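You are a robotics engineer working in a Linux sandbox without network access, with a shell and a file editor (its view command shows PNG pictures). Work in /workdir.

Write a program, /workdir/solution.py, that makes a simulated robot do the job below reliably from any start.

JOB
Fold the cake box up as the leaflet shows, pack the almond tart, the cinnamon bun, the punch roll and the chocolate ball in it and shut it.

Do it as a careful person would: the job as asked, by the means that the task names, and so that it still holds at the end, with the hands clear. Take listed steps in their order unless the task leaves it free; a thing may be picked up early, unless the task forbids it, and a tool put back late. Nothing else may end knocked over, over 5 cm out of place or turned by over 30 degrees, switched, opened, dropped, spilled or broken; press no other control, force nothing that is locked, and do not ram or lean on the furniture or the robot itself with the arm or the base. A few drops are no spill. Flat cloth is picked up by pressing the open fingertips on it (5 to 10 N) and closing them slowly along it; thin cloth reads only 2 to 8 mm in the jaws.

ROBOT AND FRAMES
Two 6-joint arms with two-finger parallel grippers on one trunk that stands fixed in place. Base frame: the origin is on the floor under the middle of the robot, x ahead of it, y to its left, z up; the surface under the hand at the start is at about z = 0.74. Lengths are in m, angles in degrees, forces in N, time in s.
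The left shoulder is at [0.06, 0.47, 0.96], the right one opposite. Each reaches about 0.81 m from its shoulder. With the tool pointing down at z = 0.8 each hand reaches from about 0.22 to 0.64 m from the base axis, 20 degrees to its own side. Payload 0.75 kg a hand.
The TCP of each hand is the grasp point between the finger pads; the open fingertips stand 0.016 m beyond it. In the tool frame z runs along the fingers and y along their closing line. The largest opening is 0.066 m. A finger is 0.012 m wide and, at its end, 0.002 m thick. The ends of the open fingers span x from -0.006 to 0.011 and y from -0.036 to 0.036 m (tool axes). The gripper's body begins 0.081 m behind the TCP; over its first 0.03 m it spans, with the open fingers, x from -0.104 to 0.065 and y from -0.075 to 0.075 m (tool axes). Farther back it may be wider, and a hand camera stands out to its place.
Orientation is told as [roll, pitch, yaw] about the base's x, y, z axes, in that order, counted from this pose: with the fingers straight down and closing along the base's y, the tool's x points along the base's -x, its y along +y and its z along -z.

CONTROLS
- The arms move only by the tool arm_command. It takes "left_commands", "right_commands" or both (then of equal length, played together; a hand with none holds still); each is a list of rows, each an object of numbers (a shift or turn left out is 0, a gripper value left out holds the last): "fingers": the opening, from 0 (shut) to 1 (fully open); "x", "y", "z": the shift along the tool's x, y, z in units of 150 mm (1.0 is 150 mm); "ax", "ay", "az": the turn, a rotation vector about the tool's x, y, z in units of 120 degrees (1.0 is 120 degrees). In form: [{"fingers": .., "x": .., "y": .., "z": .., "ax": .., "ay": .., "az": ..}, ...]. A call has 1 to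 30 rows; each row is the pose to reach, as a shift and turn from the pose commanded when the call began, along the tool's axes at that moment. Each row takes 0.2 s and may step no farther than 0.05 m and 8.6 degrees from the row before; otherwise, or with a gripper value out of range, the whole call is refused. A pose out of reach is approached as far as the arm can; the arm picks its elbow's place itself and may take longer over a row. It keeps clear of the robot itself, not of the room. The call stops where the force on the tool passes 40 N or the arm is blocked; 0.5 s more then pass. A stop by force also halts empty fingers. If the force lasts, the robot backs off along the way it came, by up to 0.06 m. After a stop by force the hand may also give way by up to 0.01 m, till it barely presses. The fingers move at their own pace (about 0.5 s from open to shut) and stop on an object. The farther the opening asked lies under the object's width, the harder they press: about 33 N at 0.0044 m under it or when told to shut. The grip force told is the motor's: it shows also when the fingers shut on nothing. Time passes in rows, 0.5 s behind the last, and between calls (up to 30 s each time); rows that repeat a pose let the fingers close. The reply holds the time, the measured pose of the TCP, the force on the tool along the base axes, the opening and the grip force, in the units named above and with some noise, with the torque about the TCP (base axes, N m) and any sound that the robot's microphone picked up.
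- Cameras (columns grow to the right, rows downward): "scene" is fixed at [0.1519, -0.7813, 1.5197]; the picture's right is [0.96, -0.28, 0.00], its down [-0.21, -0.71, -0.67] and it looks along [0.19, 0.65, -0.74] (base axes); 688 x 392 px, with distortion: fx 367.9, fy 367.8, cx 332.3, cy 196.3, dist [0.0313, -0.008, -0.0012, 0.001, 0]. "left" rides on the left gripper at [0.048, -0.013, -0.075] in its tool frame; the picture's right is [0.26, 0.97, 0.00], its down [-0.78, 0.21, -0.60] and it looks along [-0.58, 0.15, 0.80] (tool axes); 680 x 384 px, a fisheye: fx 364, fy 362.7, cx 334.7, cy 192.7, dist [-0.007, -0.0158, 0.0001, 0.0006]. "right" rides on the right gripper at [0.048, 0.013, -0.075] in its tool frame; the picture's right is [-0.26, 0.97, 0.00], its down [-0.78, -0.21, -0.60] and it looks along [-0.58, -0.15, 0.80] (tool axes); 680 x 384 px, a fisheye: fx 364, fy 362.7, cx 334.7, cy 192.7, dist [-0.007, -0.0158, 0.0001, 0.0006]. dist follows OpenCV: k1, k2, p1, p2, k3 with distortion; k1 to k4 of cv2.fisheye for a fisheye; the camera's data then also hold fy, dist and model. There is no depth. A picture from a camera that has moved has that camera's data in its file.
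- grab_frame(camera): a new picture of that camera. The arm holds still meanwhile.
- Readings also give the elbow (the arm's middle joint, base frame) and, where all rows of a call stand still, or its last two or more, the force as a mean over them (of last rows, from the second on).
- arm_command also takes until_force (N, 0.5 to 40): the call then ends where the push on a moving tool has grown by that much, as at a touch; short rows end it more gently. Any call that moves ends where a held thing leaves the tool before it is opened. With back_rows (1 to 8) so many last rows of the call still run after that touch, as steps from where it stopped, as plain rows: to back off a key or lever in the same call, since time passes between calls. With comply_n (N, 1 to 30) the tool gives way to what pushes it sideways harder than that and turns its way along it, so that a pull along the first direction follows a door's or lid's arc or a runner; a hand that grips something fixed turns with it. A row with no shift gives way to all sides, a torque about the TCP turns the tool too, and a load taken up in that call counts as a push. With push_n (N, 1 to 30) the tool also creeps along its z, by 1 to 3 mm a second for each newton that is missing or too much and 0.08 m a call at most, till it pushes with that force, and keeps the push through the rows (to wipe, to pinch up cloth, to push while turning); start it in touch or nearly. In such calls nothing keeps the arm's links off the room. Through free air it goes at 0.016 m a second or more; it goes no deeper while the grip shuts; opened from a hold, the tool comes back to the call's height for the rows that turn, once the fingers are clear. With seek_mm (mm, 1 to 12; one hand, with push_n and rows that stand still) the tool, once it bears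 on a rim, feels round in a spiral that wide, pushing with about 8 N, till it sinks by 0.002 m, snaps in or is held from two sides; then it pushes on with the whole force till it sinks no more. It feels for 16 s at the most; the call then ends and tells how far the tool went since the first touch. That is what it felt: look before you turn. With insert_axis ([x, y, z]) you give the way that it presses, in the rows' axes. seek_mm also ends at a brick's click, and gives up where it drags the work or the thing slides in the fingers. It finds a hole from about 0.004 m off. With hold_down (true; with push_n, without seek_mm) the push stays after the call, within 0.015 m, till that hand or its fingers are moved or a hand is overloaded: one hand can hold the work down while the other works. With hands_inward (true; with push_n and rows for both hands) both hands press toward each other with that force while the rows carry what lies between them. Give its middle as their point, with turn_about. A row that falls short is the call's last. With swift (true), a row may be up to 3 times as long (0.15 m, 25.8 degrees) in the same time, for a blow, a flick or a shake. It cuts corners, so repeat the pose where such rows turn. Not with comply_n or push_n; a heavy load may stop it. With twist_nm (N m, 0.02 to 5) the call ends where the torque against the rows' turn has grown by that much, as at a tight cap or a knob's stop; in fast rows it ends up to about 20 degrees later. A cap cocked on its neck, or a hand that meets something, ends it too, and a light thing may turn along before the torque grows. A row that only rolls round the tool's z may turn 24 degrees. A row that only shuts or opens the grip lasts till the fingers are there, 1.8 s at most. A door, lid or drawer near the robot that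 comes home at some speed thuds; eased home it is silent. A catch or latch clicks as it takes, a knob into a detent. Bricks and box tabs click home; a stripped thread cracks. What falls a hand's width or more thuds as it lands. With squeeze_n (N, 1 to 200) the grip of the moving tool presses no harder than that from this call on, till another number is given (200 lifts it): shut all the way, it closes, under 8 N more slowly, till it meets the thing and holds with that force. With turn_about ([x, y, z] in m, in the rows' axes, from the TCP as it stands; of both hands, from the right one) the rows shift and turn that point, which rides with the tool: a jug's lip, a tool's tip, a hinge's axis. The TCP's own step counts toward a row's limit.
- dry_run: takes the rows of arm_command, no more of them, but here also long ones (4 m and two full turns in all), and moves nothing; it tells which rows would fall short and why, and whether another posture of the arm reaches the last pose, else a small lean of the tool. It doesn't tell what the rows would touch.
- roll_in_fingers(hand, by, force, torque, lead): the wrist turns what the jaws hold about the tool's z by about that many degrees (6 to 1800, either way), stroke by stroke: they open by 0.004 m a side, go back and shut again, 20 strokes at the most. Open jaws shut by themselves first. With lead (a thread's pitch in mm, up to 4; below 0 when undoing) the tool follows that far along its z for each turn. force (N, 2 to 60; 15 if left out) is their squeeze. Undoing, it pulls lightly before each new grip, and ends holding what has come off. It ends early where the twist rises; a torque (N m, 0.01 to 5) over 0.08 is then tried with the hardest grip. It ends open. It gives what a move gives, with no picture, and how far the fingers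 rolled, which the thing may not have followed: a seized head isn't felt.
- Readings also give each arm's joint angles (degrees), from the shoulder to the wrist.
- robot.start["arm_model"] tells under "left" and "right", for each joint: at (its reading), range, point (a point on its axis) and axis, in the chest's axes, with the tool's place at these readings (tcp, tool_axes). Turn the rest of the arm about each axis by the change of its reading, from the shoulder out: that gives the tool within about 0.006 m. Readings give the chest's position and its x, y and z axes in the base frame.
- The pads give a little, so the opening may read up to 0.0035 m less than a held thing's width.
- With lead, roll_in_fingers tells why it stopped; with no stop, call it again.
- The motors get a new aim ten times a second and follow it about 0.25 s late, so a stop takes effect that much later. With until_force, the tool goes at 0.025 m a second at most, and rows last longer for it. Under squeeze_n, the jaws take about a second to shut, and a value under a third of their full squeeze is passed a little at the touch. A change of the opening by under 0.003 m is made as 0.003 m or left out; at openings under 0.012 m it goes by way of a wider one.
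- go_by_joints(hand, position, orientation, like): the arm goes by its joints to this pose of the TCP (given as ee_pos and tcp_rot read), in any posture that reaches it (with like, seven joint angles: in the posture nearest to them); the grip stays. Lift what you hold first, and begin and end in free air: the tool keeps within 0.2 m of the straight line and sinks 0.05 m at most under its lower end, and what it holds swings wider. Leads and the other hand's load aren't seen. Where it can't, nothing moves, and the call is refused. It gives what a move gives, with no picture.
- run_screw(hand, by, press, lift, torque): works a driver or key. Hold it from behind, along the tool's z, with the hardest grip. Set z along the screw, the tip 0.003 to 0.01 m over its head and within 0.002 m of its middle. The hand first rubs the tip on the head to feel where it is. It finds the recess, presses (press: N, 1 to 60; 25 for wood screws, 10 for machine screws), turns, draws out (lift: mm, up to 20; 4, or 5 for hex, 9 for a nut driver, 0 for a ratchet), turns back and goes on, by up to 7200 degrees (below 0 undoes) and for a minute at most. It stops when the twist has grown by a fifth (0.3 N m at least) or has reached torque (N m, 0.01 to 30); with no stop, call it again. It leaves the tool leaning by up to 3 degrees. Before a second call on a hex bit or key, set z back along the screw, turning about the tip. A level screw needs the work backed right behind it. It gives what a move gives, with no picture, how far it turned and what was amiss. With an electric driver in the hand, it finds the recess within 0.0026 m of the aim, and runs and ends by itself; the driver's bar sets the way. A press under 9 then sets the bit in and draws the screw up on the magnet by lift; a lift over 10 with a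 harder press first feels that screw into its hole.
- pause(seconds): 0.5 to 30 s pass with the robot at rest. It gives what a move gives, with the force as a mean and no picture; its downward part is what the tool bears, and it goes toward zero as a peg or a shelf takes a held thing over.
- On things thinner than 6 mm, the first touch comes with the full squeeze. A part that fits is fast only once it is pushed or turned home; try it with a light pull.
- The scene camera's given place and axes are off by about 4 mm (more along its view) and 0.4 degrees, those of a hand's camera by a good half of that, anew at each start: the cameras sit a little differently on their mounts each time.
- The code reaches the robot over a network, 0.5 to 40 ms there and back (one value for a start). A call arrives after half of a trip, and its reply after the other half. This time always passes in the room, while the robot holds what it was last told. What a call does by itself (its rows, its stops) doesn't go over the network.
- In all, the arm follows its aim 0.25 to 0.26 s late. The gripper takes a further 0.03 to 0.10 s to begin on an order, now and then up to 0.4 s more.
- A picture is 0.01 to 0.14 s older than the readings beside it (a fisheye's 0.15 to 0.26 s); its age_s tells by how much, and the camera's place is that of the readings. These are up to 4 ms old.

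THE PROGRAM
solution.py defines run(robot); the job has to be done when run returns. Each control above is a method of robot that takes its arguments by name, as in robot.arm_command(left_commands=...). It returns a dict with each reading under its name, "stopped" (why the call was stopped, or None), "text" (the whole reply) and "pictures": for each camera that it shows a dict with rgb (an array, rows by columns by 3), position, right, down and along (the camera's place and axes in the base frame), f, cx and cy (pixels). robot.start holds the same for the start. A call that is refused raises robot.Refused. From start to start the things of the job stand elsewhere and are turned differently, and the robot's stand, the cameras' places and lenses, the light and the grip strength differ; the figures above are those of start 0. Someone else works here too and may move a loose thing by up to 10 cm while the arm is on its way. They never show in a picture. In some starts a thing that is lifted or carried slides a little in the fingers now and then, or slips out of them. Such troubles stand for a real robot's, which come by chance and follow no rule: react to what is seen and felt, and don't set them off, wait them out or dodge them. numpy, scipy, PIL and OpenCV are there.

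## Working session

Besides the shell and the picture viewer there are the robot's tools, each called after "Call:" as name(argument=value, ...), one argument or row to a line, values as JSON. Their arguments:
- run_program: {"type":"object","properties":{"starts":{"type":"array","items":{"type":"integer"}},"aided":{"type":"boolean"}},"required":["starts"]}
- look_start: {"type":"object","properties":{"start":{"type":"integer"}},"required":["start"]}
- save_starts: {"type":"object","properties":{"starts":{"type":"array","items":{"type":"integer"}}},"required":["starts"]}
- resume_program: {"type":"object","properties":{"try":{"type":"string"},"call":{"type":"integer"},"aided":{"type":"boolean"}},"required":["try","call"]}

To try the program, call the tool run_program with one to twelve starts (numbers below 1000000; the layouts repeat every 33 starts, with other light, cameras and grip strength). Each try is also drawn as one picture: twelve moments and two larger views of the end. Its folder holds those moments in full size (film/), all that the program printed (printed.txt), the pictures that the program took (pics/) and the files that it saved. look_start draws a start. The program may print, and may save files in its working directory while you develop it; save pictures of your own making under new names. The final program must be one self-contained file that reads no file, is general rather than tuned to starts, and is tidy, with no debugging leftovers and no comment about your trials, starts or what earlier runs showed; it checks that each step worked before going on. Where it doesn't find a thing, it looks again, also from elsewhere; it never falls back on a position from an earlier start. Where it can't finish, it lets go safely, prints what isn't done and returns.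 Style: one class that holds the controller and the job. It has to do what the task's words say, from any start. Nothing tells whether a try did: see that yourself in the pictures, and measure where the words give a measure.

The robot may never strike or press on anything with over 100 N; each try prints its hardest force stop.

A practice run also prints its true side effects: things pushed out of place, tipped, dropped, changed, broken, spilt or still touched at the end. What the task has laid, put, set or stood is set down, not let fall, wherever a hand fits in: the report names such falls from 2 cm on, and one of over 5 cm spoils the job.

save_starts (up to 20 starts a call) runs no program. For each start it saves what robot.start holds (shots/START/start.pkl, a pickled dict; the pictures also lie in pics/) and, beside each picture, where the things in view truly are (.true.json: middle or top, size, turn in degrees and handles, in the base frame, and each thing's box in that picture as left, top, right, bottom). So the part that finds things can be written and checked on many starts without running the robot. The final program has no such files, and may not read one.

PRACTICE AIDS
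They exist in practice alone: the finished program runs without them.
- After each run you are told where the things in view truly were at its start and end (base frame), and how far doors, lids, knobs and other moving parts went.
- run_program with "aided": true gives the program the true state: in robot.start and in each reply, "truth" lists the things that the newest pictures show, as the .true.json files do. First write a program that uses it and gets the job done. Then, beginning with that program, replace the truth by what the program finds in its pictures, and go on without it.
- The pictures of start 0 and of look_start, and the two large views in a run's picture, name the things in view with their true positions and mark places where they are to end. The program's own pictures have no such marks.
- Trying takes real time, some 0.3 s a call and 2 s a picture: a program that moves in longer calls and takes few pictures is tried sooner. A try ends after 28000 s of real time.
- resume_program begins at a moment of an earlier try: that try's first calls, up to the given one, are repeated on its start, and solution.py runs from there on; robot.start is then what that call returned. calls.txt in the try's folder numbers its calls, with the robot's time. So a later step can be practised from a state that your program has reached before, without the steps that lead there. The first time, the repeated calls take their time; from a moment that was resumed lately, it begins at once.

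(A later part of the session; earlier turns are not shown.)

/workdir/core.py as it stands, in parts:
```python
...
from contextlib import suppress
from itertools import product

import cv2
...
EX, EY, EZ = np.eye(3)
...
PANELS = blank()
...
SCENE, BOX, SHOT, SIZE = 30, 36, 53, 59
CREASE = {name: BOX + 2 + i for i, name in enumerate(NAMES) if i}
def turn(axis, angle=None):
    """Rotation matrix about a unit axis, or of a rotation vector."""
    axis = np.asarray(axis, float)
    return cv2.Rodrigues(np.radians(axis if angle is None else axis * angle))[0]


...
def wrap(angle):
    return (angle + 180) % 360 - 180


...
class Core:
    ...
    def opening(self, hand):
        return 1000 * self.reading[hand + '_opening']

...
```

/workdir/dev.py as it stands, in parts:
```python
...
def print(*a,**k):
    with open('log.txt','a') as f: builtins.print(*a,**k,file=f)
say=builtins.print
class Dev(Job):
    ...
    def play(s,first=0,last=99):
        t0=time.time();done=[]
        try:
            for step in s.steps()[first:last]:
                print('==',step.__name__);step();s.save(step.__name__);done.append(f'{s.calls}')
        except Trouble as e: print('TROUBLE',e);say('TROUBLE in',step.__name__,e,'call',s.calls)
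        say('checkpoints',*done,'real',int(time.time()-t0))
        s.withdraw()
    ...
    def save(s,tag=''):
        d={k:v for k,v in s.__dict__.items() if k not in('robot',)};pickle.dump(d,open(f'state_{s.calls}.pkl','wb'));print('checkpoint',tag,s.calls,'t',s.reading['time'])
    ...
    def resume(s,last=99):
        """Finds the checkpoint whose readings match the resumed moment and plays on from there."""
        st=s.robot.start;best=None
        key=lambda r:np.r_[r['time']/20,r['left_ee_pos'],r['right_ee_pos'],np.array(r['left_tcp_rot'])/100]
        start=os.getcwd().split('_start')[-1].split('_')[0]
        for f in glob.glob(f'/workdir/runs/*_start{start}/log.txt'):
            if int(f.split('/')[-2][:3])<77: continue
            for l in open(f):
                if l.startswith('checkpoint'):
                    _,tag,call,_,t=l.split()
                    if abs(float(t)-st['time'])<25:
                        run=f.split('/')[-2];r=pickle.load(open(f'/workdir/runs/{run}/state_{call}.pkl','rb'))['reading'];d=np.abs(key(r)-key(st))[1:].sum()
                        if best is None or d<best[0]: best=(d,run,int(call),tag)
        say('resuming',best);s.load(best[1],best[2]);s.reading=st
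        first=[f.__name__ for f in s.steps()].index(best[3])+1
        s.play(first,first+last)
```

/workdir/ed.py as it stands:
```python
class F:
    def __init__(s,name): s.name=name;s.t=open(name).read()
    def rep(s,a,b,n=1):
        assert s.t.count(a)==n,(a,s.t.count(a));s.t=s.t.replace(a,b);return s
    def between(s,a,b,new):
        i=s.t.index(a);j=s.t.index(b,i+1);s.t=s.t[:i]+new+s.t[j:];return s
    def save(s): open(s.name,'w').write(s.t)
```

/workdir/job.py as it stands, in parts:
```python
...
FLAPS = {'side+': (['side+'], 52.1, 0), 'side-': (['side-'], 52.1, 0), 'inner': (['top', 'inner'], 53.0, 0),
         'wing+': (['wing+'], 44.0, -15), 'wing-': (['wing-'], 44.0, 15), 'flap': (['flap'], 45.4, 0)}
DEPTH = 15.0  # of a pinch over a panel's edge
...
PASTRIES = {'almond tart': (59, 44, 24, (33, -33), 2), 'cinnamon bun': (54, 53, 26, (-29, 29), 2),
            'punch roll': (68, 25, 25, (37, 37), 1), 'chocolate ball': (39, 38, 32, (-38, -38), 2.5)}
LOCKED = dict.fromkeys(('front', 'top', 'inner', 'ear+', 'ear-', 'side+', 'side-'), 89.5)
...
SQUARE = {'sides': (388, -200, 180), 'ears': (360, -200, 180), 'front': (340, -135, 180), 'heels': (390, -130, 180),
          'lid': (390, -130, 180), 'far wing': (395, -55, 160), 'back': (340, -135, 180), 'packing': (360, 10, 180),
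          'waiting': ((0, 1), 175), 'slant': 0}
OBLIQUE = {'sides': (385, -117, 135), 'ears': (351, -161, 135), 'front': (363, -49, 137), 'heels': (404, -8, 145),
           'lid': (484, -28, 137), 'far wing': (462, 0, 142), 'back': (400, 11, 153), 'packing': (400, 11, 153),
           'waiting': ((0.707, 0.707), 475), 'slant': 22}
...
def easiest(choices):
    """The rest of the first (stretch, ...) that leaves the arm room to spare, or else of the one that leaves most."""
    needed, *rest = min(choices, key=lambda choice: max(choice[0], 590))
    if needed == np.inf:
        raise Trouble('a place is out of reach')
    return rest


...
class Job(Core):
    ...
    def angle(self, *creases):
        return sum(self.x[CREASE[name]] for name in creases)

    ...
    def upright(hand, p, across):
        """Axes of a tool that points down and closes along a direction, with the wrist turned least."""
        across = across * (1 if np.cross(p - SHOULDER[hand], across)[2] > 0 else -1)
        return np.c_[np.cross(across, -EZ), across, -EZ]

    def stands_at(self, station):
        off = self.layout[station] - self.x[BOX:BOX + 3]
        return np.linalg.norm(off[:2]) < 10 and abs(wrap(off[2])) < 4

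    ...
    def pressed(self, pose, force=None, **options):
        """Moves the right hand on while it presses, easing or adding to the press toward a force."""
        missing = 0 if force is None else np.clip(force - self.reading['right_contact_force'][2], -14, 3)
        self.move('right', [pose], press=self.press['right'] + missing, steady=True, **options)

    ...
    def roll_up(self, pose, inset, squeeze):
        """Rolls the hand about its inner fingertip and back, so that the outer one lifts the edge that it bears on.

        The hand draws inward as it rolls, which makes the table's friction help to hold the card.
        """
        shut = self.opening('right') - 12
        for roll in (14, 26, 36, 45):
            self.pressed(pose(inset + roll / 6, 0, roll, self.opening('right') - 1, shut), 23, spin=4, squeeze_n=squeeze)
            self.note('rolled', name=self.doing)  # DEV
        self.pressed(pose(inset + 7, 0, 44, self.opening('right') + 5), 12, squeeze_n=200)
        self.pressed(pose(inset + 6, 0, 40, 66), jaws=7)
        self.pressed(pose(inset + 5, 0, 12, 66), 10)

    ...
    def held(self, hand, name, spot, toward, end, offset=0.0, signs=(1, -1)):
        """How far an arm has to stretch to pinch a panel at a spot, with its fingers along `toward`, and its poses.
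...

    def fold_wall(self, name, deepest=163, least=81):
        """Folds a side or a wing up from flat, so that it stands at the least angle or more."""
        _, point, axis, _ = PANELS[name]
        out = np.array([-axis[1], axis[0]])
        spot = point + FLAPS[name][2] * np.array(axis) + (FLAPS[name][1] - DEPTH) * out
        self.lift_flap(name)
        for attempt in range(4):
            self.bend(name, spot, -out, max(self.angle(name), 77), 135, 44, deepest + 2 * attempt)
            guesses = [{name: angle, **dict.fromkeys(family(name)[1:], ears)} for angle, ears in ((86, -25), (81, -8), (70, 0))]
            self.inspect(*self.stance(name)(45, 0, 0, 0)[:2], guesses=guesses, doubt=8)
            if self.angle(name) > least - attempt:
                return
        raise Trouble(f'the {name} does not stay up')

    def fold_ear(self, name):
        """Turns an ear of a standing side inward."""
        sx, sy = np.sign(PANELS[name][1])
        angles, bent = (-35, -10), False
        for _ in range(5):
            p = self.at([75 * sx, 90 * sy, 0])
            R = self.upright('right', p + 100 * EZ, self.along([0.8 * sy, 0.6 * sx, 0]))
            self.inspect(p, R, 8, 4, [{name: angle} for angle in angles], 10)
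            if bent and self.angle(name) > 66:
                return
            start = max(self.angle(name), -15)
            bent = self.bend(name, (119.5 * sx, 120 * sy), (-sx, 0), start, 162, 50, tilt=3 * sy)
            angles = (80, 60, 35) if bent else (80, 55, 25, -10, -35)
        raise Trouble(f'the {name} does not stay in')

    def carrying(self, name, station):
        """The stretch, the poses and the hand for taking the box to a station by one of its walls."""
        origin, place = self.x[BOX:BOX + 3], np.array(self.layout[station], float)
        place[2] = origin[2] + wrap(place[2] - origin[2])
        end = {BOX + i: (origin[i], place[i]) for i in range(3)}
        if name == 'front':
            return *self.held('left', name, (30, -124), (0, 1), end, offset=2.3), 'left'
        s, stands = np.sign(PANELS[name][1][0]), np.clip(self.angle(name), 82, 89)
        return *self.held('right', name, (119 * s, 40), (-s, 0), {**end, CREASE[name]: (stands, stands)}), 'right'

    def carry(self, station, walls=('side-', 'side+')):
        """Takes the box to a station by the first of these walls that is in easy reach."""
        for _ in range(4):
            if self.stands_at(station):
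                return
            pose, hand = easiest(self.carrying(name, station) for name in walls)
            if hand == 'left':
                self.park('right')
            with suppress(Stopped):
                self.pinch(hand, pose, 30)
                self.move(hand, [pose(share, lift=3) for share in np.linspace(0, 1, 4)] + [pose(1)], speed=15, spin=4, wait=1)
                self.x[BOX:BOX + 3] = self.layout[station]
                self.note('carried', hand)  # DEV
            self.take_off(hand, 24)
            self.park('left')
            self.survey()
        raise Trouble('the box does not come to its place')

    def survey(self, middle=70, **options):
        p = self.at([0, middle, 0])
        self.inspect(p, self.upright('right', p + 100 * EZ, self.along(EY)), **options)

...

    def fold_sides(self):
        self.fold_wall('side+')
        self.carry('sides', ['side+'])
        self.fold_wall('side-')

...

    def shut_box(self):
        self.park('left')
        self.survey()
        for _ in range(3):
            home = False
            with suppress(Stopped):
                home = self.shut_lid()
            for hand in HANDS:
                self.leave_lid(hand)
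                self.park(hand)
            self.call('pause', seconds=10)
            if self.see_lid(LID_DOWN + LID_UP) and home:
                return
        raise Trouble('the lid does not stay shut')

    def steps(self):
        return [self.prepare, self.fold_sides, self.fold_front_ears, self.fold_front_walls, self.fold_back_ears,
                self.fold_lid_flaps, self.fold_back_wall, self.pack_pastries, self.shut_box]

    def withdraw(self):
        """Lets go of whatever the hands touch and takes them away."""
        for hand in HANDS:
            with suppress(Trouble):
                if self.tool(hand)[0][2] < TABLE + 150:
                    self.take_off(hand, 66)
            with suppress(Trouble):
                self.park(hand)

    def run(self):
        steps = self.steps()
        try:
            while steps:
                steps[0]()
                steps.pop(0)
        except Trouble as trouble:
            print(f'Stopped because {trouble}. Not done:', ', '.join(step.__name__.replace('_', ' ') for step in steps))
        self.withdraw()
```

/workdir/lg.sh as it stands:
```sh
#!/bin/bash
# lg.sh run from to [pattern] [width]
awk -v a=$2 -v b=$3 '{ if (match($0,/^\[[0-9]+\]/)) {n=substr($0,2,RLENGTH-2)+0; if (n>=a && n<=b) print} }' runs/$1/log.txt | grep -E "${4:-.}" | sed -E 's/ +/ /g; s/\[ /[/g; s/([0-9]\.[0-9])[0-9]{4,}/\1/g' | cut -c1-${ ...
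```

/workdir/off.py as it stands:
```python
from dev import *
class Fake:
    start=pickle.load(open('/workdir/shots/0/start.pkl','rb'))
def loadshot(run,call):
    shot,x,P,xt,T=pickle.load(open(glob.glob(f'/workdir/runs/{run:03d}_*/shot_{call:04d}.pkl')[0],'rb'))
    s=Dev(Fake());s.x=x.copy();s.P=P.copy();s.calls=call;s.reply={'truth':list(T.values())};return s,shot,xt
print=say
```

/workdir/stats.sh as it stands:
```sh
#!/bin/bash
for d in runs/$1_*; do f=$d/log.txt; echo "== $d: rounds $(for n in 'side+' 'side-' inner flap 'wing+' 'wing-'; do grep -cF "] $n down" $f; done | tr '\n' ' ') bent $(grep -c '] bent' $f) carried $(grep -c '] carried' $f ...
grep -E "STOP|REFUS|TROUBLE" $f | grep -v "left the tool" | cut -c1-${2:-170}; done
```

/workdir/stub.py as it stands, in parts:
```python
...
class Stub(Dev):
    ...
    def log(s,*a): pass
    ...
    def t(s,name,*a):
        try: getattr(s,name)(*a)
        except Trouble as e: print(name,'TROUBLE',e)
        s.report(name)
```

```bash
cd /workdir && cp job.py job_v15.py && cp core.py core_v15.py && python3 - <<'E'
from ed import F
f=F('job.py')
f.between('    def carrying(','            if hand == \'left\':\n                self.park','''    def carrying(self, name, station, lean):
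        """The stretch, the poses and the hand for taking the box to a station by a wall, leaning along that wall."""
        origin, place = self.x[BOX:BOX + 3], np.array(self.layout[station], float)
        place[2] = origin[2] + wrap(place[2] - origin[2])
        end, (down, aside, _) = {BOX + i: (origin[i], place[i]) for i in range(3)}, turn(EZ, -lean) @ EX
        if name == 'front':
            return *self.held('left', name, (30, -124), (aside, down), end, offset=2.3), 'left'
        s, stands = np.sign(PANELS[name][1][0]), np.clip(self.angle(name), 82, 89)
        return *self.held('right', name, (119 * s, 40), (-s * down, aside), {**end, CREASE[name]: (stands, stands)}), 'right'

    def carry(self, station):
        """Takes the box to a station by a standing wall that is in easy reach."""
        walls = ('front', 'side+') if self.angle('wing-') > 60 else ('side-', 'side+') if self.angle('side-') > 75 else ('side+',)
        for _ in range(4):
            if self.stands_at(station):
                return
            pose, hand = easiest(self.carrying(name, station, lean) for lean in (0, 10, 20, 30) for name in walls)
''')
f.between('    def fold_sides(','    def shut_box(','')
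f.between('    def steps(','    def withdraw(','''    def steps(self):
        """The job in the leaflet's order: what is done, at which station, and how."""
        return [('make room', None, self.prepare),
                ('right side up', None, partial(self.fold_wall, 'side+')),
                ('left side up', 'sides', partial(self.fold_wall, 'side-')),
                ('right front ear in', 'ears', partial(self.fold_ear, 'ear+')),
                ('left front ear in', 'ears', partial(self.fold_ear, 'ear-')),
                ('front edge off the table', 'ears', partial(self.lift_flap, 'inner')),
                ('front wall up and locked', 'front', self.fold_front),
                ('back ears in', 'heels', self.fold_heels),
                ('lid flap up', 'lid', partial(self.lift_flap, 'flap')),
                ('right lid wing up', 'lid', partial(self.fold_wall, 'wing+', 173, 87)),
                ('left lid wing up', 'far wing', partial(self.fold_wall, 'wing-', 173, 87)),
                ('back wall up', 'back', self.raise_lid),
                *((f'pack the {name}', None if k else 'packing', partial(self.pack, name)) for k, name in enumerate(PASTRIES)),
                ('shut the lid', None, self.shut_box)]

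    def perform(self, station, action, retries=2):
        """Does a step at its station; if it fails, lets go, finds the box again and starts that step afresh."""
        try:
            if station:
                self.carry(station)
            action()
        except Trouble as trouble:  # DEV
            self.log('RETRY', trouble)  # DEV
            if not retries:  # DEV
                raise  # DEV
            self.withdraw()  # DEV
            with suppress(Trouble):  # DEV
                self.survey(shift=10, yaw=4)  # DEV
            self.perform(station, action, retries - 1)  # DEV
        except Trouble:
            if not retries:
                raise
            self.withdraw()
            with suppress(Trouble):
                self.survey(shift=10, yaw=4)
            self.perform(station, action, retries - 1)

''')
f.rep('''                steps[0]()
''','''                self.perform(*steps[0][1:])
''').rep('''', '.join(step.__name__.replace('_', ' ') for step in steps))''','''', '.join(step[0] for step in steps))''')
f.rep("'ears': (351, -161, 135)","'ears': (340, -172, 135)")
f.rep('''self.opening('right') + 5), 12, squeeze_n=200)
        self.pressed(pose(inset + 6, 0, 40, 66), jaws=7)''','''self.opening('right') + 5), 12)
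        self.pressed(pose(inset + 6, 0, 40, 66), jaws=7, squeeze_n=200)''')
f.rep("angles, bent = (-35, -10), False","angles, bent = (-35, -10, max(self.angle(name), 20)), False")
f.save()
F('core.py').rep('from itertools import product\n','from functools import partial\nfrom itertools import product\n').save()
F('dev.py').rep('''            for step in s.steps()[first:last]:
                print('==',step.__name__);step();s.save(step.__name__);done.append(f'{s.calls}')
        except Trouble as e: print('TROUBLE',e);say('TROUBLE in',step.__name__,e,'call',s.calls)
        say('checkpoints',*done,'real',int(time.time()-t0))''','''            for name,*step in s.steps()[first:last]:
                print('==',name);s.perform(*step);s.save(name.replace(' ','_'));done.append(f'{s.calls}')
        except Trouble as e: print('TROUBLE',e);say('TROUBLE in',name,e,'call',s.calls)
        print('checkpoints',*done,'real',int(time.time()-t0))''').rep("first=[f.__name__ for f in s.steps()]","first=[f[0].replace(' ','_') for f in s.steps()]").rep("if l.startswith('checkpoint'):","if l.startswith('checkpoint '):").rep("<77: continue","<93: continue").save()
E
sed -i 's/STOP|REFUS|TROUBLE/STOP|REFUS|TROUBLE|RETRY/' stats.sh
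cat > t31.py <<'E'
from stub import *
s=Stub(OBLIQUE,'lid');s.x[BOX:BOX+3]=503.5,-17,138.3
for n in LOCKED: s.x[CREASE[n]]=89
print([(n,l,np.round(s.carrying(n,'far wing',l)[0])) for l in (0,10,20) for n in ('side-','side+','front')])
for L in (SQUARE,OBLIQUE):
  s.layout=L;k=list(L)[:8]
  for a,b in zip(k,k[1:]):
    s.x[BOX:BOX+3]=L[a];print(a,b,[[float(np.round(s.carrying(n,b,l)[0])) for l in (0,10)] for n in ('side-','side+','front')])
E
python3 t31.py; for k in 35 47 42; do ./lg.sh 092_start$k 0 2000 "see.*(side|wing|ear).': \((6|7|8|9)[0-9]" 150 | sed -E 's/box.*err//' ; echo; done
```

```text
[('side-', 0, np.float64(602.0)), ('side+', 0, np.float64(601.0)), ('front', 0, np.float64(inf)), ('side-', 10, np.float64(572.0)), ('side+', 10, np.float64(563.0)), ('front', 10, np.float64(592.0)), ('side-', 20, np.float64(536.0)), ('side+', 20, np.float64(527.0)), ('front', 20, np.float64(556.0))]
sides ears [[478.0, 461.0], [337.0, 312.0], [inf, inf]]
ears front [[475.0, 452.0], [357.0, 326.0], [inf, inf]]
front heels [[518.0, 496.0], [390.0, 361.0], [595.0, 577.0]]
heels lid [[518.0, 496.0], [390.0, 361.0], [595.0, 577.0]]
lid far wing [[537.0, 504.0], [477.0, 440.0], [595.0, 577.0]]
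far wing back [[537.0, 504.0], [477.0, 440.0], [576.0, 560.0]]
back packing [[590.0, 562.0], [493.0, 459.0], [576.0, 560.0]]
sides ears [[449.0, 412.0], [457.0, 421.0], [inf, 605.0]]
ears front [[480.0, 442.0], [503.0, 468.0], [inf, 605.0]]
front heels [[550.0, 514.0], [545.0, 508.0], [557.0, 519.0]]
heels lid [[585.0, 548.0], [582.0, 545.0], [inf, 587.0]]
lid far wing [[594.0, 557.0], [586.0, 548.0], [inf, 587.0]]
far wing back [[594.0, 557.0], [586.0, 548.0], [582.0, 544.0]]
back packing [[574.0, 538.0], [548.0, 510.0], [514.0, 478.0]]
[324] see right 0.96  [2.9 -0.4 -0.4] {'side+': (68, 68)} [94.0, 92.0, 108.0, 110.0, 216.0, 210.0, 210.0]
[344] see right 0.95  [2.8 -0.5 -0.3] {'side+': (83, 82), 'ear+': (-12, -12), 'heel+': (-8, -13)} [224.0, 262.0, 262.0]
[449] see right 0.75  [2.9 -1.6 -0.2] {'side-': (64, 64)} [4.0, 4.0, 8.0, 8.0, 100.0, 108.0, 108.0]
[469] see right 1.00  [3.6 -1. -0.2] {'side-': (81, 81), 'ear-': (-12, -11), 'heel-': (-9, -12)} [184.0, 252.0, 250.0]
[494] see right 0.99  [3.3 0.5 -0.4] {'ear+': (81, 81)} [332.4, 332.4, 306.0]
[509] see right 0.96  [4.3 -1.9 -0.1] {'ear-': (84, 84)} [150.8, 150.8, 121.1]
[627] see left 0.94  [1.5 0.4 -0.4] {'front': (29, 31), 'top': (25, 3), 'inner': (27, 47), 'side+': (88, 83), 'heel+': (-5,
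[672] see right 1.00  [5.1 -1. -0.3] {'front': (89, 90), 'top': (89, 87), 'inner': (90, 92), 'side+': (90, 90), 'ear+': (90
[858] see right 0.95  [2.9 -0.5 -0.3] {'wing+': (70, 70)} [244.8, 246.8, 246.8, 252.8, 262.8, 310.0, 312.0]
[877] see right 0.93  [3.3 -1.3 -0.3] {'wing+': (72, 72)} [217.2, 217.2, 209.2]
[897] see right 0.93  [3. -0.9 -0.2] {'wing+': (77, 76)} [302.4, 302.4, 302.4]
[913] see right 0.94  [2.7 -1. -0.1] {'wing+': (91, 90)} [303.6, 303.6, 303.6]
[1017] see right 0.93  [3.8 -2.1 -0.5] {'heel-': (89, 92), 'wing-': (65, 64)} [38.8, 37.1, 41.1, 45.1, 133.2, 131.2, 133.2]
[1034] see right 0.90  [3.6 -0.9 -0.2] {'wing-': (90, 89)} [220.8, 220.8, 220.8]

[203] see right 0.91  [1. 0.8 0.2] {'side+': (63, 63)} [96.0, 96.0, 102.0, 100.0, 184.0, 184.0, 184.0]
[221] see right 1.00  [0.5 0.7 0.2] {'side+': (82, 82), 'ear+': (-8, -8), 'heel+': (-8, -8)} [242.0, 302.0, 302.0]
[302] see right 0.92  [0.2 0.8 0.1] {'side-': (69, 69)} [-18.0, -14.0, -14.0, -14.0, 134.0, 150.0, 146.0]
[319] see right 1.00  [0.6 1.3 0.2] {'side-': (79, 79), 'ear-': (-1, -1), 'heel-': (0, -1)} [166.0, 204.0, 204.0]
[339] see right 1.00  [0.8 0.1 0.2] {'side-': (83, 83), 'ear-': (-7, -6), 'heel-': (-4, -7)} [176.0, 246.0, 244.0]
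[365] see right 0.98  [0.7 -0.1 0.3] {'ear+': (82, 82)} [302.8, 302.8, 284.4]
[380] see right 0.91  [0.8 0.4 0.2] {'ear-': (83, 82)} [174.8, 174.8, 147.6]
[530] see right 0.99  [-0.9 1. 0.2] {'front': (91, 90), 'top': (90, 88), 'inner': (90, 92), 'side+': (89, 89), 'ear+': (90,
[712] see right 0.95  [0.4 0.5 0.1] {'wing+': (66, 66)} [224.8, 224.8, 224.8, 228.8, 244.7, 312.8, 314.8]
[729] see right 0.97  [0.7 0.8 0. ] {'wing+': (88, 88)} [271.6, 271.6, 275.6]
[811] see right 0.96  [0.4 1. 0.2] {'wing-': (68, 67)} [83.1, 83.1, 83.1, 83.1, 199.2, 201.2, 201.2]
[828] see right 0.99  [0.4 -0.4 0.2] {'wing-': (91, 90)} [252.0, 252.0, 252.0]

[185] see right 0.92  [5.7 1.4 -0.1] {'side+': (66, 66)} [90.0, 100.0, 100.0, 98.0, 176.0, 198.0, 194.0]
[202] see right 0.94  [5.8 0.8 -0. ] {'side+': (82, 82), 'ear+': (0, 0), 'heel+': (-8, 0)} [198.0, 250.0, 250.0]
[282] see right 0.91  [5.4 0.8 -0.3] {'side-': (70, 71)} [10.0, 8.0, 8.0, 8.0, 172.0, 172.0, 176.0]
[302] see right 1.00  [5.8 1.1 -0. ] {'side-': (81, 81), 'ear-': (-8, -7), 'heel-': (-6, -8)} [198.0, 248.0, 248.0]
[317] see right 0.93  [7.1 0.5 0. ] {'side+': (82, 78), 'ear+': (83, 83)} [295.6, 295.6, 279.6]
[332] see right 0.96  [7.1 0.4 0.1] {'ear-': (81, 81)} [135.2, 110.4, 113.1]
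[477] see right 0.99  [4.7 1.3 -0.2] {'front': (91, 90), 'top': (90, 87), 'inner': (90, 92), 'side+': (88, 89), 'ear+': (9
[683] see right 0.94  [3.9 0.2 0.3] {'wing+': (67, 68)} [159.6, 159.6, 159.6, 169.6, 187.6, 257.6, 251.6]
[700] see right 0.98  [5.2 0.9 0.1] {'wing+': (88, 88)} [267.2, 267.2, 267.2]
[786] see right 0.95  [6. -0.5 -0.2] {'wing-': (70, 69)} [74.8, 74.8, 74.8, 76.8, 178.8, 186.8, 186.8]
[803] see right 0.99  [5.9 0.4 0. ] {'wing-': (82, 81)} [272.8, 272.8, 268.8]
[820] see right 0.99  [5.8 0.4 -0.1] {'wing-': (90, 89)} [284.0, 284.0, 285.5]
```

```bash
cd /workdir && ./lg.sh 092_start35 858 913 . 330 | sed -E 's/front 90.*flap [0-9]+//; s/side.*heel\+ [0-9]+//; s/side-.*//' | cut -c1-200;  ./lg.sh 092_start42 786 820 . 330 | sed -E 's/front 90.*heel- [0-9]+//' | cut -c1-200
```

```text
[858] see right 0.95 box [500. -17.5 138.6] err [2.9 -0.5 -0.3] {'wing+': (70, 70)} [244.8, 246.8, 246.8, 252.8, 262.8, 310.0, 312.0]
[862] pinched: tips [86.2 233.9 29.1] [85.4 233.9 29.3] op 0.8 g 28.0 F [-1. 6. 2.] | box [498.1 -18. 138.7] 0 flap 55  heel- 93 wing+ 76
[863] bent: tips [59.2 234.1 21.6] [58.7 234.1 21.1] op 0.8 g 28.0 F [1. 5. 3.] | box [495.7 -16.8 139.6] 0 flap 55  heel- 93 wing+ 134
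[864] slack: tips [81.2 235.6 12.6] [73. 236.4 6.6] op 10.2 g 0.2 F [-2. -6. -4.] | box [501.2 -16.9 144.2] 0 flap 55  heel- 93 wing+ 113
[865] lagged: tips [106.4 231.8 3.8] [71.4 238.2 3.2] op 35.6 g 0.1 F [-1. -6. -2.] | box [511.4 -20.8 149. ] 0 flap 55  heel- 93 wing+ 72
[869] flat -3: tips [106.2 232.2 3. ] [71.2 238.9 3. ] op 35.6 g 0.0 F [1. 3. 0.] | box [512.1 -20.8 149.2] 0 flap 55  heel- 93 wing+ 72
[871] again: tips [72.5 234.6 21.6] [71. 234.6 20.3] op 2.0 g 5.6 F [2. 6. 3.] | box [507.5 -27.7 138.5] 3 flap 55  heel- 93 wing+ 125
[877] see right 0.93 box [500.6 -22.7 138.3] err [3.3 -1.3 -0.3] {'wing+': (72, 72)} [217.2, 217.2, 209.2]
[882] pinched: tips [86.4 235.1 28.8] [85.4 235.1 29. ] op 1.0 g 28.7 F [-3. 5. 4.] | box [499.1 -22.1 139.2] 0 flap 55  heel- 93 wing+ 75
[883] bent: tips [58.8 235.7 21. ] [58.2 235.7 20.4] op 0.8 g 28.0 F [2. 7. 7.] | box [497.1 -19.2 139.2] 0 flap 55  heel- 93 wing+ 135
[884] slack: tips [63.8 236.5 16.8] [55.3 236.9 10.5] op 10.6 g 1.3 F [-1. -6. -1.] | box [498.5 -19.8 140.4] 0 flap 55  heel- 93 wing+ 136
[885] lagged: tips [105.4 233.5 3.9] [70.2 240.1 3.2] op 35.8 g 0.0 F [-1. -5. -0.] | box [513.2 -23.6 148.7] 0 flap 55  heel- 93 wing+ 76
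[889] flat 1: tips [105. 233.4 2.9] [69.8 240. 2.9] op 35.8 g 0.1 F [-1. 2. 3.] | box [513.4 -23.6 148.7] 0 flap 55  heel- 93 wing+ 76
[891] again: tips [72. 235.3 22.1] [70.8 235.3 21.1] op 1.6 g 7.8 F [2. 6. 3.] | box [506.4 -31.4 138.4] 3 flap 55  heel- 92 wing+ 127
[897] see right 0.93 box [502.4 -28.5 138. ] err [3. -0.9 -0.2] {'wing+': (77, 76)} [302.4, 302.4, 302.4]
[901] pinched: tips [85.9 235.6 28.7] [85.1 235.6 28.9] op 0.8 g 27.7 F [1. -0. 2.] | box [500.4 -28.1 138.4] 0 flap 55  heel- 92 wing+ 76
[902] bent: tips [59.5 236.3 21.4] [58.9 236.3 20.8] op 0.8 g 27.9 F [2. 5. 4.] | box [501.1 -28.6 138.2] 0 flap 55  heel- 92 wing+ 134
[903] slack: tips [57. 237.6 15.8] [48.6 237.6 9.7] op 10.4 g 1.0 F [-2. -5. -2.] | box [500.9 -29. 138.2] 0 flap 55  heel- 92 wing+ 147
[904] lagged: tips [63.4 236.9 5. ] [26.8 237.9 4.1] op 36.6 g 0.8 F [0. -6. 1.] | box [503. -31.7 139.2] 0 flap 55  heel- 92 wing+ 172
[905] flat 12: tips [63.4 236.8 4.9] [27. 237.7 4.7] op 36.4 g 0.4 F [1. 4. 13.] | box [503.1 -31.5 139.4] 0 flap 55  heel- 92 wing+ 172
[907] again: tips [70.6 234.7 21.2] [70. 234.7 20.6] op 0.8 g 28.0 F [3. 5. 2.] | box [506.3 -33.7 138.9] 3 flap 55  heel- 92 wing+ 128
[913] see right 0.94 box [504.9 -32.7 137.8] err [2.7 -1. -0.1] {'wing+': (91, 90)} [303.6, 303.6, 303.6]
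[786] see right 0.95 box [380.3 -46.6 157.7] err [6. -0.5 -0.2] {'wing-': (70, 69)} [74.8, 74.8, 74.8, 76.8, 178.8, 186.8, 186.8]
[791] pinched: tips [-90.2 236. 29.9] [-91. 236. 29.7] op 0.8 g 32.7 F [-0. -1. 1.] | box [375.1 -46. 157.5] 0 flap 56 side+ 90 side- 90 ear- 90 heel+ 93 heel- 93 wing+ 88 wing- 77
[792] bent: tips [-64.6 235.9 21.8] [-65.2 235.9 22.4] op 0.8 g 32.6 F [1. -2. 7.] | box [379.2 -47.7 156.7] 0 flap 56 side+ 90 side- 90 ear- 90 heel+ 93 heel- 93 wing+ 88 wing- 135
[793] slack: tips [-69.1 236.4 11.1] [-77.3 235.8 17.1] op 10.2 g 0.3 F [0. 1. -4.] | box [378.6 -43.3 153.7] 0 flap 56 side+ 90 side- 90 ear- 90 heel+ 93 heel- 93 wing+ 88 wing- 122
[794] lagged: tips [-42.1 238.8 7.9] [-78. 236.2 9. ] op 36.0 g 1.5 F [-0. 4. 8.] | box [377.9 -42.9 153.8] 0 flap 56 side+ 90 side- 90 ear- 90 heel+ 93 heel- 93 wing+ 88 wing- 139
[795] flat 12: tips [-40.5 238.5 6.6] [-76.4 236.1 7.1] op 36.0 g 1.6 F [-0. 3. 8.] | box [377.9 -42.9 153.8] 0 flap 56 side+ 90 side- 90 ear- 90 heel+ 93 heel- 93 wing+ 88 wing- 154
[797] again: tips [-74.8 243.8 20.2] [-75.4 243.8 20.7] op 0.8 g 33.4 F [-1. -1. 2.] | box [368.1 -36. 157.5] 3 flap 56 side+ 90 side- 90 ear- 90 heel+ 93 heel- 93 wing+ 89 wing- 128
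[803] see right 0.99 box [380.6 -40.1 157.9] err [5.9 0.4 0. ] {'wing-': (82, 81)} [272.8, 272.8, 268.8]
[808] pinched: tips [-88.2 232.6 31.4] [-89. 232.6 31.3] op 0.8 g 33.4 F [-3. -4. -0.] | box [377.7 -40.8 158.2] 0 flap 56 side+ 90 side- 90 ear- 90 heel+ 93 heel- 93 wing+ 89 wing- 82
[809] bent: tips [-63.7 232.6 22.5] [-64.3 232.6 23.1] op 0.8 g 33.2 F [-1. -4. 6.] | box [381. -43. 156.9] 0 flap 56 side+ 90 side- 90 ear- 90 heel+ 93 heel- 93 wing+ 89 wing- 136
[810] slack: tips [-62.5 232.7 11.4] [-70.5 232.3 17.4] op 10.0 g 1.3 F [-0. 1. -2.] | box [379.3 -41.8 155. ] 0 flap 56 side+ 90 side- 90 ear- 90 heel+ 93 heel- 93 wing+ 89 wing- 135
[811] lagged: tips [-39.1 235.4 7.3] [-75.6 232.7 8.1] op 36.6 g 0.6 F [1. 5. 8.] | box [377.9 -39.9 153.8] 0 flap 56 side+ 90 side- 90 ear- 90 heel+ 93 heel- 93 wing+ 89 wing- 151
[812] flat 12: tips [-37.6 235.2 4.4] [-74.1 232.6 4.4] op 36.6 g 0.7 F [1. 5. 9.] | box [377.9 -39.9 153.8] 0 flap 56 side+ 90 side- 90 ear- 90 heel+ 93 heel- 93 wing+ 89 wing- 172
[814] again: tips [-74.5 239.3 20.6] [-75.1 239.3 21.1] op 0.8 g 33.7 F [-1. -0. 3.] | box [371. -35.6 157.1] 2 flap 56 side+ 90 side- 90 ear- 90 heel+ 93 heel- 93 wing+ 89 wing- 129
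[820] see right 0.99 box [380.4 -37.9 157.9] err [5.8 0.4 -0.1] {'wing-': (90, 89)} [284.0, 284.0, 285.5]
```

```bash
cd /workdir && python3 - <<'E'
from ed import F
f=F('job.py')
f.rep("def fold_wall(self, name, deepest=163, least=81):","def fold_wall(self, name):")
f.rep('''        """Folds a side or a wing up from flat, so that it stands at the least angle or more."""
''','''        """Folds a side or a wing up from flat, and so far over that it springs back to about upright."""
        most, deepest, least = (141, 173, 87) if name.startswith('wing') else (135, 163, 81)
''')
f.rep("77), 135, 44,","77), most, 44,").rep(", 173, 87)),\n",")),\n",2).save()
E
python3 - <<'E'
import sys;sys.path.insert(0,'/workdir')
from stub import *
for lay in (SQUARE,OBLIQUE):
  for st,name in (('lid','wing+'),('far wing','wing-')):
    s=Stub(lay,st);_,point,axis,_=PANELS[name];out=np.array([-axis[1],axis[0]]);spot=point+FLAPS[name][2]*np.array(axis)+(FLAPS[name][1]-DEPTH)*out
    for most in (135,141):
        s.t('bend',name,spot,-out,77,most,44,173)
E
```

```text
bend          right  q2<42 q3<149 q4 -25..10 q5 15..84 q6 -81..-38 stretch 440 minx 191 leaf []
bend          right  q2<47 q3<149 q4 -25..11 q5 15..91 q6 -82..-38 stretch 459 minx 191 leaf []
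bend          right  q2<30 q3<135 q4 -88..11 q5 25..66 q6 -56..65 stretch 429 minx 173 leaf []
bend          right  q2<32 q3<135 q4 -92..11 q5 25..66 q6 -56..72 stretch 429 minx 158 leaf []
bend          right  q2<37 q3<114 q4 -17..52 q5 38..61 q6 -53..30 stretch 413 minx 163 leaf [172, 142, 82, 93]
bend          right  q2<41 q3<114 q4 -17..55 q5 38..66 q6 -57..30 stretch 413 minx 163 leaf [147, 117, 59, 69]
bend          right  q2<37 q3<113 q4 -55..15 q5 39..62 q6 -33..51 stretch 431 minx 189 leaf [120, 88, 33, 38]
bend          right  q2<41 q3<113 q4 -59..15 q5 39..63 q6 -33..56 stretch 431 minx 177 leaf [120, 88, 33, 38]
```

```bash
cd /workdir && sed -i "s/'far wing': (395, -55, 160)/'far wing': (408, -55, 160)/" job.py && grep -n "far wing" job.py | head -2; df -h /workdir | tail -1; du -sh runs
```

```text
18:          'lid': (390, -130, 180), 'far wing': (408, -55, 160), 'back': (340, -135, 180), 'packing': (360, 10, 180),
21:           'lid': (484, -28, 137), 'far wing': (462, 0, 142), 'back': (400, 11, 153), 'packing': (400, 11, 153),
/dev/vda        252G  9.3G   72G  12% /
7.8G	runs
```

Call:
run_program(
  starts=[96,68,34,37,39,40,41,43,44,45,46,48],
  aided=true,
)

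```text
start 96: the program ran to its end; ended at 1686 s after 1212 calls; force stops 0; side effects: none; picture: runs/093_start96/film.png
truly, at the start (base frame, m): cake box middle [0.333, -0.13, 0.741], turned 138.0 degrees; almond tart middle [0.466, -0.026, 0.754], turned -95.0 degrees; cake box inside top [0.332, -0.131, 0.742], turned 138.0 degrees; cinnamon bun middle [0.573, -0.009, 0.753], turned -43.0 degrees; punch roll middle [0.678, 0.13, 0.752], turned 117.0 degrees; chocolate ball middle [0.542, 0.1, 0.756], turned -70.0 degrees; cake box right front ear middle [0.328, 0.028, 0.741], turned to -0.0 degrees (shut 90.0, open 0.0); cake box back wall middle [0.257, -0.214, 0.741], turned to -0.0 degrees (shut 90.0, open 0.0); cake box inner wall middle [0.447, -0.004, 0.741], turned to 0.0 degrees (shut 90.0, open 0.0); cake box wall top middle [0.428, -0.025, 0.741], turned to 0.0 degrees (shut 90.0, open 0.0); cake box left side middle [0.414, -0.203, 0.741], turned to 0.0 degrees (shut 90.0, open 0.0); cake box front wall middle [0.409, -0.046, 0.741], turned to -0.0 degrees (shut 90.0, open 0.0); cake box left back ear middle [0.339, -0.286, 0.741], turned to 0.0 degrees (shut 90.0, open 0.0); cake box right side middle [0.252, -0.056, 0.741], turned to -0.0 degrees (shut 90.0, open 0.0); cake box right back ear middle [0.177, -0.14, 0.741], turned to 0.0 degrees (shut 90.0, open 0.0); cake box lid middle [0.184, -0.295, 0.741], turned to 0.0 degrees (shut 90.0, open 0.0)
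truly, at the end (base frame, m): cake box middle [0.42, 0.054, 0.741], turned 157.0 degrees; almond tart middle [0.398, 0.086, 0.754], turned -159.0 degrees; cake box inside top [0.419, 0.053, 0.742], turned 157.0 degrees; cinnamon bun middle [0.427, 0.007, 0.755], turned -133.0 degrees; punch roll middle [0.362, 0.031, 0.754], turned 110.0 degrees; chocolate ball middle [0.462, 0.061, 0.758], turned -70.0 degrees; cake box lid flap middle [0.325, -0.172, 0.905], turned to 62.1 degrees (shut 90.0, open 0.0); cake box left lid wing middle [0.425, -0.143, 0.843], turned to 88.2 degrees (shut 90.0, open 0.0); cake box leaflet middle [0.565, -0.327, 0.873], turned -133.0 degrees; cake box lid middle [0.346, -0.123, 0.826], turned to 13.0 degrees (shut 90.0, open 0.0); cake box right lid wing middle [0.273, -0.08, 0.843], turned to 78.6 degrees (shut 90.0, open 0.0); cake box right front ear middle [0.402, 0.154, 0.767], turned to 89.6 degrees (shut 90.0, open 0.0); cake box wall top middle [0.453, 0.133, 0.793], turned to 86.7 degrees (shut 90.0, open 0.0); cake box front wall middle [0.453, 0.135, 0.767], turned to 89.5 degrees (shut 90.0, open 0.0); cake box inner wall middle [0.452, 0.13, 0.768], turned to 92.5 degrees (shut 90.0, open 0.0); cake box right side middle [0.342, 0.087, 0.767], turned to 89.1 degrees (shut 90.0, open 0.0)
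truly, parts that move: cake box right front ear turns from 90 (shut) to 0 (open) degrees: -0 at the start, -29.5 to 154 on the way, 89.6 at the end; cake box back wall turns from 90 (shut) to 0 (open) degrees: -0 at the start, -2.8 to 90.5 on the way, 31.1 at the end; cake box inner wall turns from 90 (shut) to 0 (open) degrees: 0 at the start, -0.4 to 129.3 on the way, 92.5 at the end; cake box wall top turns from 90 (shut) to 0 (open) degrees: 0 at the start, -0.2 to 89.6 on the way, 86.7 at the end; cake box left side turns from 90 (shut) to 0 (open) degrees: 0 at the start, 0 to 154 on the way, 90.9 at the end; cake box front wall turns from 90 (shut) to 0 (open) degrees: -0 at the start, -0.1 to 90.5 on the way, 89.5 at the end; cake box left back ear turns from 90 (shut) to 0 (open) degrees: 0 at the start, -28.1 to 172 on the way, 91.2 at the end; cake box right side turns from 90 (shut) to 0 (open) degrees: -0 at the start, -0 to 154.5 on the way, 89.1 at the end
TROUBLE in shut the lid a place is out of reach call 1210

start 68: the program ran to its end; ended at 1675 s after 1225 calls; force stops 0; side effects: none; picture: runs/093_start68/film.png
truly, at the start (base frame, m): cake box middle [0.383, -0.293, 0.741], turned 131.0 degrees; almond tart middle [0.511, -0.059, 0.752], turned -165.0 degrees; cake box inside top [0.383, -0.293, 0.742], turned 131.0 degrees; cinnamon bun middle [0.345, 0.038, 0.753], turned -76.0 degrees; punch roll middle [0.334, -0.075, 0.752], turned 93.0 degrees; chocolate ball middle [0.645, -0.131, 0.756], turned -16.0 degrees; cake box leaflet middle [0.525, -0.481, 0.873], turned -136.0 degrees; cake box left side middle [0.456, -0.375, 0.741], turned to -0.0 degrees (shut 90.0, open 0.0); cake box left back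 ear middle [0.371, -0.449, 0.741], turned to 0.0 degrees (shut 90.0, open 0.0); cake box left front ear middle [0.541, -0.3, 0.741], turned to -0.0 degrees (shut 90.0, open 0.0); cake box back wall middle [0.298, -0.367, 0.741], turned to -0.0 degrees (shut 90.0, open 0.0); cake box front wall middle [0.469, -0.218, 0.741], turned to -0.0 degrees (shut 90.0, open 0.0); cake box right front ear middle [0.397, -0.135, 0.741], turned to -0.0 degrees (shut 90.0, open 0.0); cake box wall top middle [0.49, -0.2, 0.741], turned to -0.0 degrees (shut 90.0, open 0.0); cake box right side middle [0.311, -0.21, 0.741], turned to -0.0 degrees (shut 90.0, open 0.0); cake box inner wall middle [0.511, -0.181, 0.741], turned to -0.0 degrees (shut 90.0, open 0.0)
truly, at the end (base frame, m): cake box inside top [0.394, 0.026, 0.742], turned 154.0 degrees; cake box leaflet middle [0.525, -0.481, 0.873], turned -136.0 degrees; cake box wall top middle [0.432, 0.103, 0.793], turned to 85.4 degrees (shut 90.0, open 0.0); cake box front wall middle [0.433, 0.105, 0.767], turned to 89.5 degrees (shut 90.0, open 0.0); cake box lid flap middle [0.429, 0.098, 0.772], turned to 87.8 degrees (shut 90.0, open 0.0); cake box inner wall middle [0.431, 0.101, 0.768], turned to 93.8 degrees (shut 90.0, open 0.0); cake box right lid wing middle [0.321, 0.061, 0.773], turned to 88.0 degrees (shut 90.0, open 0.0); cake box right side middle [0.319, 0.064, 0.767], turned to 89.2 degrees (shut 90.0, open 0.0)
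truly, parts that move: cake box left side turns from 90 (shut) to 0 (open) degrees: -0 at the start, -0 to 155.5 on the way, 90.5 at the end; cake box left back ear turns from 90 (shut) to 0 (open) degrees: 0 at the start, -33.5 to 172 on the way, 89.5 at the end; cake box left front ear turns from 90 (shut) to 0 (open) degrees: -0 at the start, -33 to 162 on the way, 89.6 at the end; cake box back wall turns from 90 (shut) to 0 (open) degrees: -0 at the start, -2.9 to 90.5 on the way, 87.7 at the end; cake box front wall turns from 90 (shut) to 0 (open) degrees: -0 at the start, -0.1 to 90.5 on the way, 89.5 at the end; cake box right front ear turns from 90 (shut) to 0 (open) degrees: -0 at the start, -34.5 to 153.9 on the way, 89.6 at the end; cake box wall top turns from 90 (shut) to 0 (open) degrees: -0 at the start, -0 to 88.6 on the way, 85.4 at the end; cake box right side turns from 90 (shut) to 0 (open) degrees: -0 at the start, -0 to 156.1 on the way, 89.2 at the end

start 34: the program ran to its end; ended at 1470 s after 1072 calls; force stops 0; side effects: none; picture: runs/093_start34/film.png
truly, at the start (base frame, m): cake box middle [0.372, -0.16, 0.741], turned 164.0 degrees; almond tart middle [0.313, 0.148, 0.752], turned -101.0 degrees; cake box inside top [0.371, -0.161, 0.742], turned 164.0 degrees; cinnamon bun middle [0.334, 0.273, 0.753], turned 152.0 degrees; punch roll middle [0.368, 0.356, 0.752], turned 142.0 degrees; chocolate ball middle [0.455, 0.121, 0.756], turned 96.0 degrees; cake box front wall middle [0.402, -0.05, 0.741], turned to -0.0 degrees (shut 90.0, open 0.0); cake box right front ear middle [0.297, -0.021, 0.741], turned to -0.0 degrees (shut 90.0, open 0.0); cake box wall top middle [0.409, -0.023, 0.741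], turned to -0.0 degrees (shut 90.0, open 0.0); cake box right side middle [0.266, -0.13, 0.741], turned to -0.0 degrees (shut 90.0, open 0.0); cake box inner wall middle [0.417, 0.004, 0.741], turned to -0.0 degrees (shut 90.0, open 0.0); cake box left front ear middle [0.507, -0.079, 0.741], turned to -0.0 degrees (shut 90.0, open 0.0); cake box left side middle [0.477, -0.189, 0.741], turned to -0.0 degrees (shut 90.0, open 0.0); cake box back wall middle [0.341, -0.269, 0.741], turned to -0.0 degrees (shut 90.0, open 0.0); cake box right back ear middle [0.236, -0.239, 0.741], turned to 0.0 degrees (shut 90.0, open 0.0); cake box left back ear middle [0.447, -0.297, 0.741], turned to 0.0 degrees (shut 90.0, open 0.0)
truly, at the end (base frame, m): cake box inside top [0.353, 0.022, 0.742], turned -179.0 degrees; cake box wall top middle [0.351, 0.108, 0.793], turned to 85.2 degrees (shut 90.0, open 0.0); cake box front wall middle [0.351, 0.11, 0.767], turned to 89.5 degrees (shut 90.0, open 0.0); cake box lid flap middle [0.351, 0.102, 0.774], turned to 88.5 degrees (shut 90.0, open 0.0); cake box right back ear middle [0.299, -0.063, 0.767], turned to 89.5 degrees (shut 90.0, open 0.0); cake box back wall middle [0.355, -0.065, 0.767], turned to 87.6 degrees (shut 90.0, open 0.0)
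truly, parts that move: cake box front wall turns from 90 (shut) to 0 (open) degrees: -0 at the start, -0.1 to 90.5 on the way, 89.5 at the end; cake box right front ear turns from 90 (shut) to 0 (open) degrees: -0 at the start, -30.5 to 157.8 on the way, 89.6 at the end; cake box wall top turns from 90 (shut) to 0 (open) degrees: -0 at the start, -0.1 to 90.4 on the way, 85.2 at the end; cake box right side turns from 90 (shut) to 0 (open) degrees: -0 at the start, -0 to 154.9 on the way, 89.3 at the end; cake box inner wall turns from 90 (shut) to 0 (open) degrees: -0 at the start, -0.1 to 126.2 on the way, 93.9 at the end; cake box left front ear turns from 90 (shut) to 0 (open) degrees: -0 at the start, -32.7 to 159.9 on the way, 89.6 at the end; cake box left side turns from 90 (shut) to 0 (open) degrees: -0 at the start, -0 to 155.5 on the way, 89.2 at the end; cake box back wall turns from 90 (shut) to 0 (open) degrees: -0 at the start, -3 to 90.5 on the way, 87.6 at the end

start 37: the program ran to its end; ended at 2368 s after 1580 calls; force stops 5, the hardest at 45 N; side effects: none; picture: runs/093_start37/film.png
truly, at the start (base frame, m): cake box middle [0.503, -0.203, 0.741], turned -179.0 degrees; almond tart middle [0.6, 0.169, 0.752], turned 161.0 degrees; cake box inside top [0.503, -0.204, 0.742], turned -179.0 degrees; cinnamon bun middle [0.351, 0.044, 0.753], turned -114.0 degrees; punch roll middle [0.51, 0.119, 0.752], turned 67.0 degrees; chocolate ball middle [0.411, 0.221, 0.756], turned -13.0 degrees; cake box right front ear middle [0.39, -0.092, 0.741], turned to -0.0 degrees (shut 90.0, open 0.0); cake box right side middle [0.393, -0.206, 0.741], turned to -0.0 degrees (shut 90.0, open 0.0); cake box front wall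 middle [0.5, -0.09, 0.741], turned to -0.0 degrees (shut 90.0, open 0.0); cake box wall top middle [0.499, -0.062, 0.741], turned to -0.0 degrees (shut 90.0, open 0.0); cake box right back ear middle [0.396, -0.319, 0.741], turned to 0.0 degrees (shut 90.0, open 0.0); cake box inner wall middle [0.498, -0.034, 0.741], turned to -0.0 degrees (shut 90.0, open 0.0); cake box back wall middle [0.506, -0.316, 0.741], turned to -0.0 degrees (shut 90.0, open 0.0); cake box left front ear middle [0.609, -0.086, 0.741], turned to -0.0 degrees (shut 90.0, open 0.0); cake box left side middle [0.612, -0.2, 0.741], turned to -0.0 degrees (shut 90.0, open 0.0); cake box right lid wing middle [0.408, -0.432, 0.741], turned to 0.0 degrees (shut 90.0, open 0.0)
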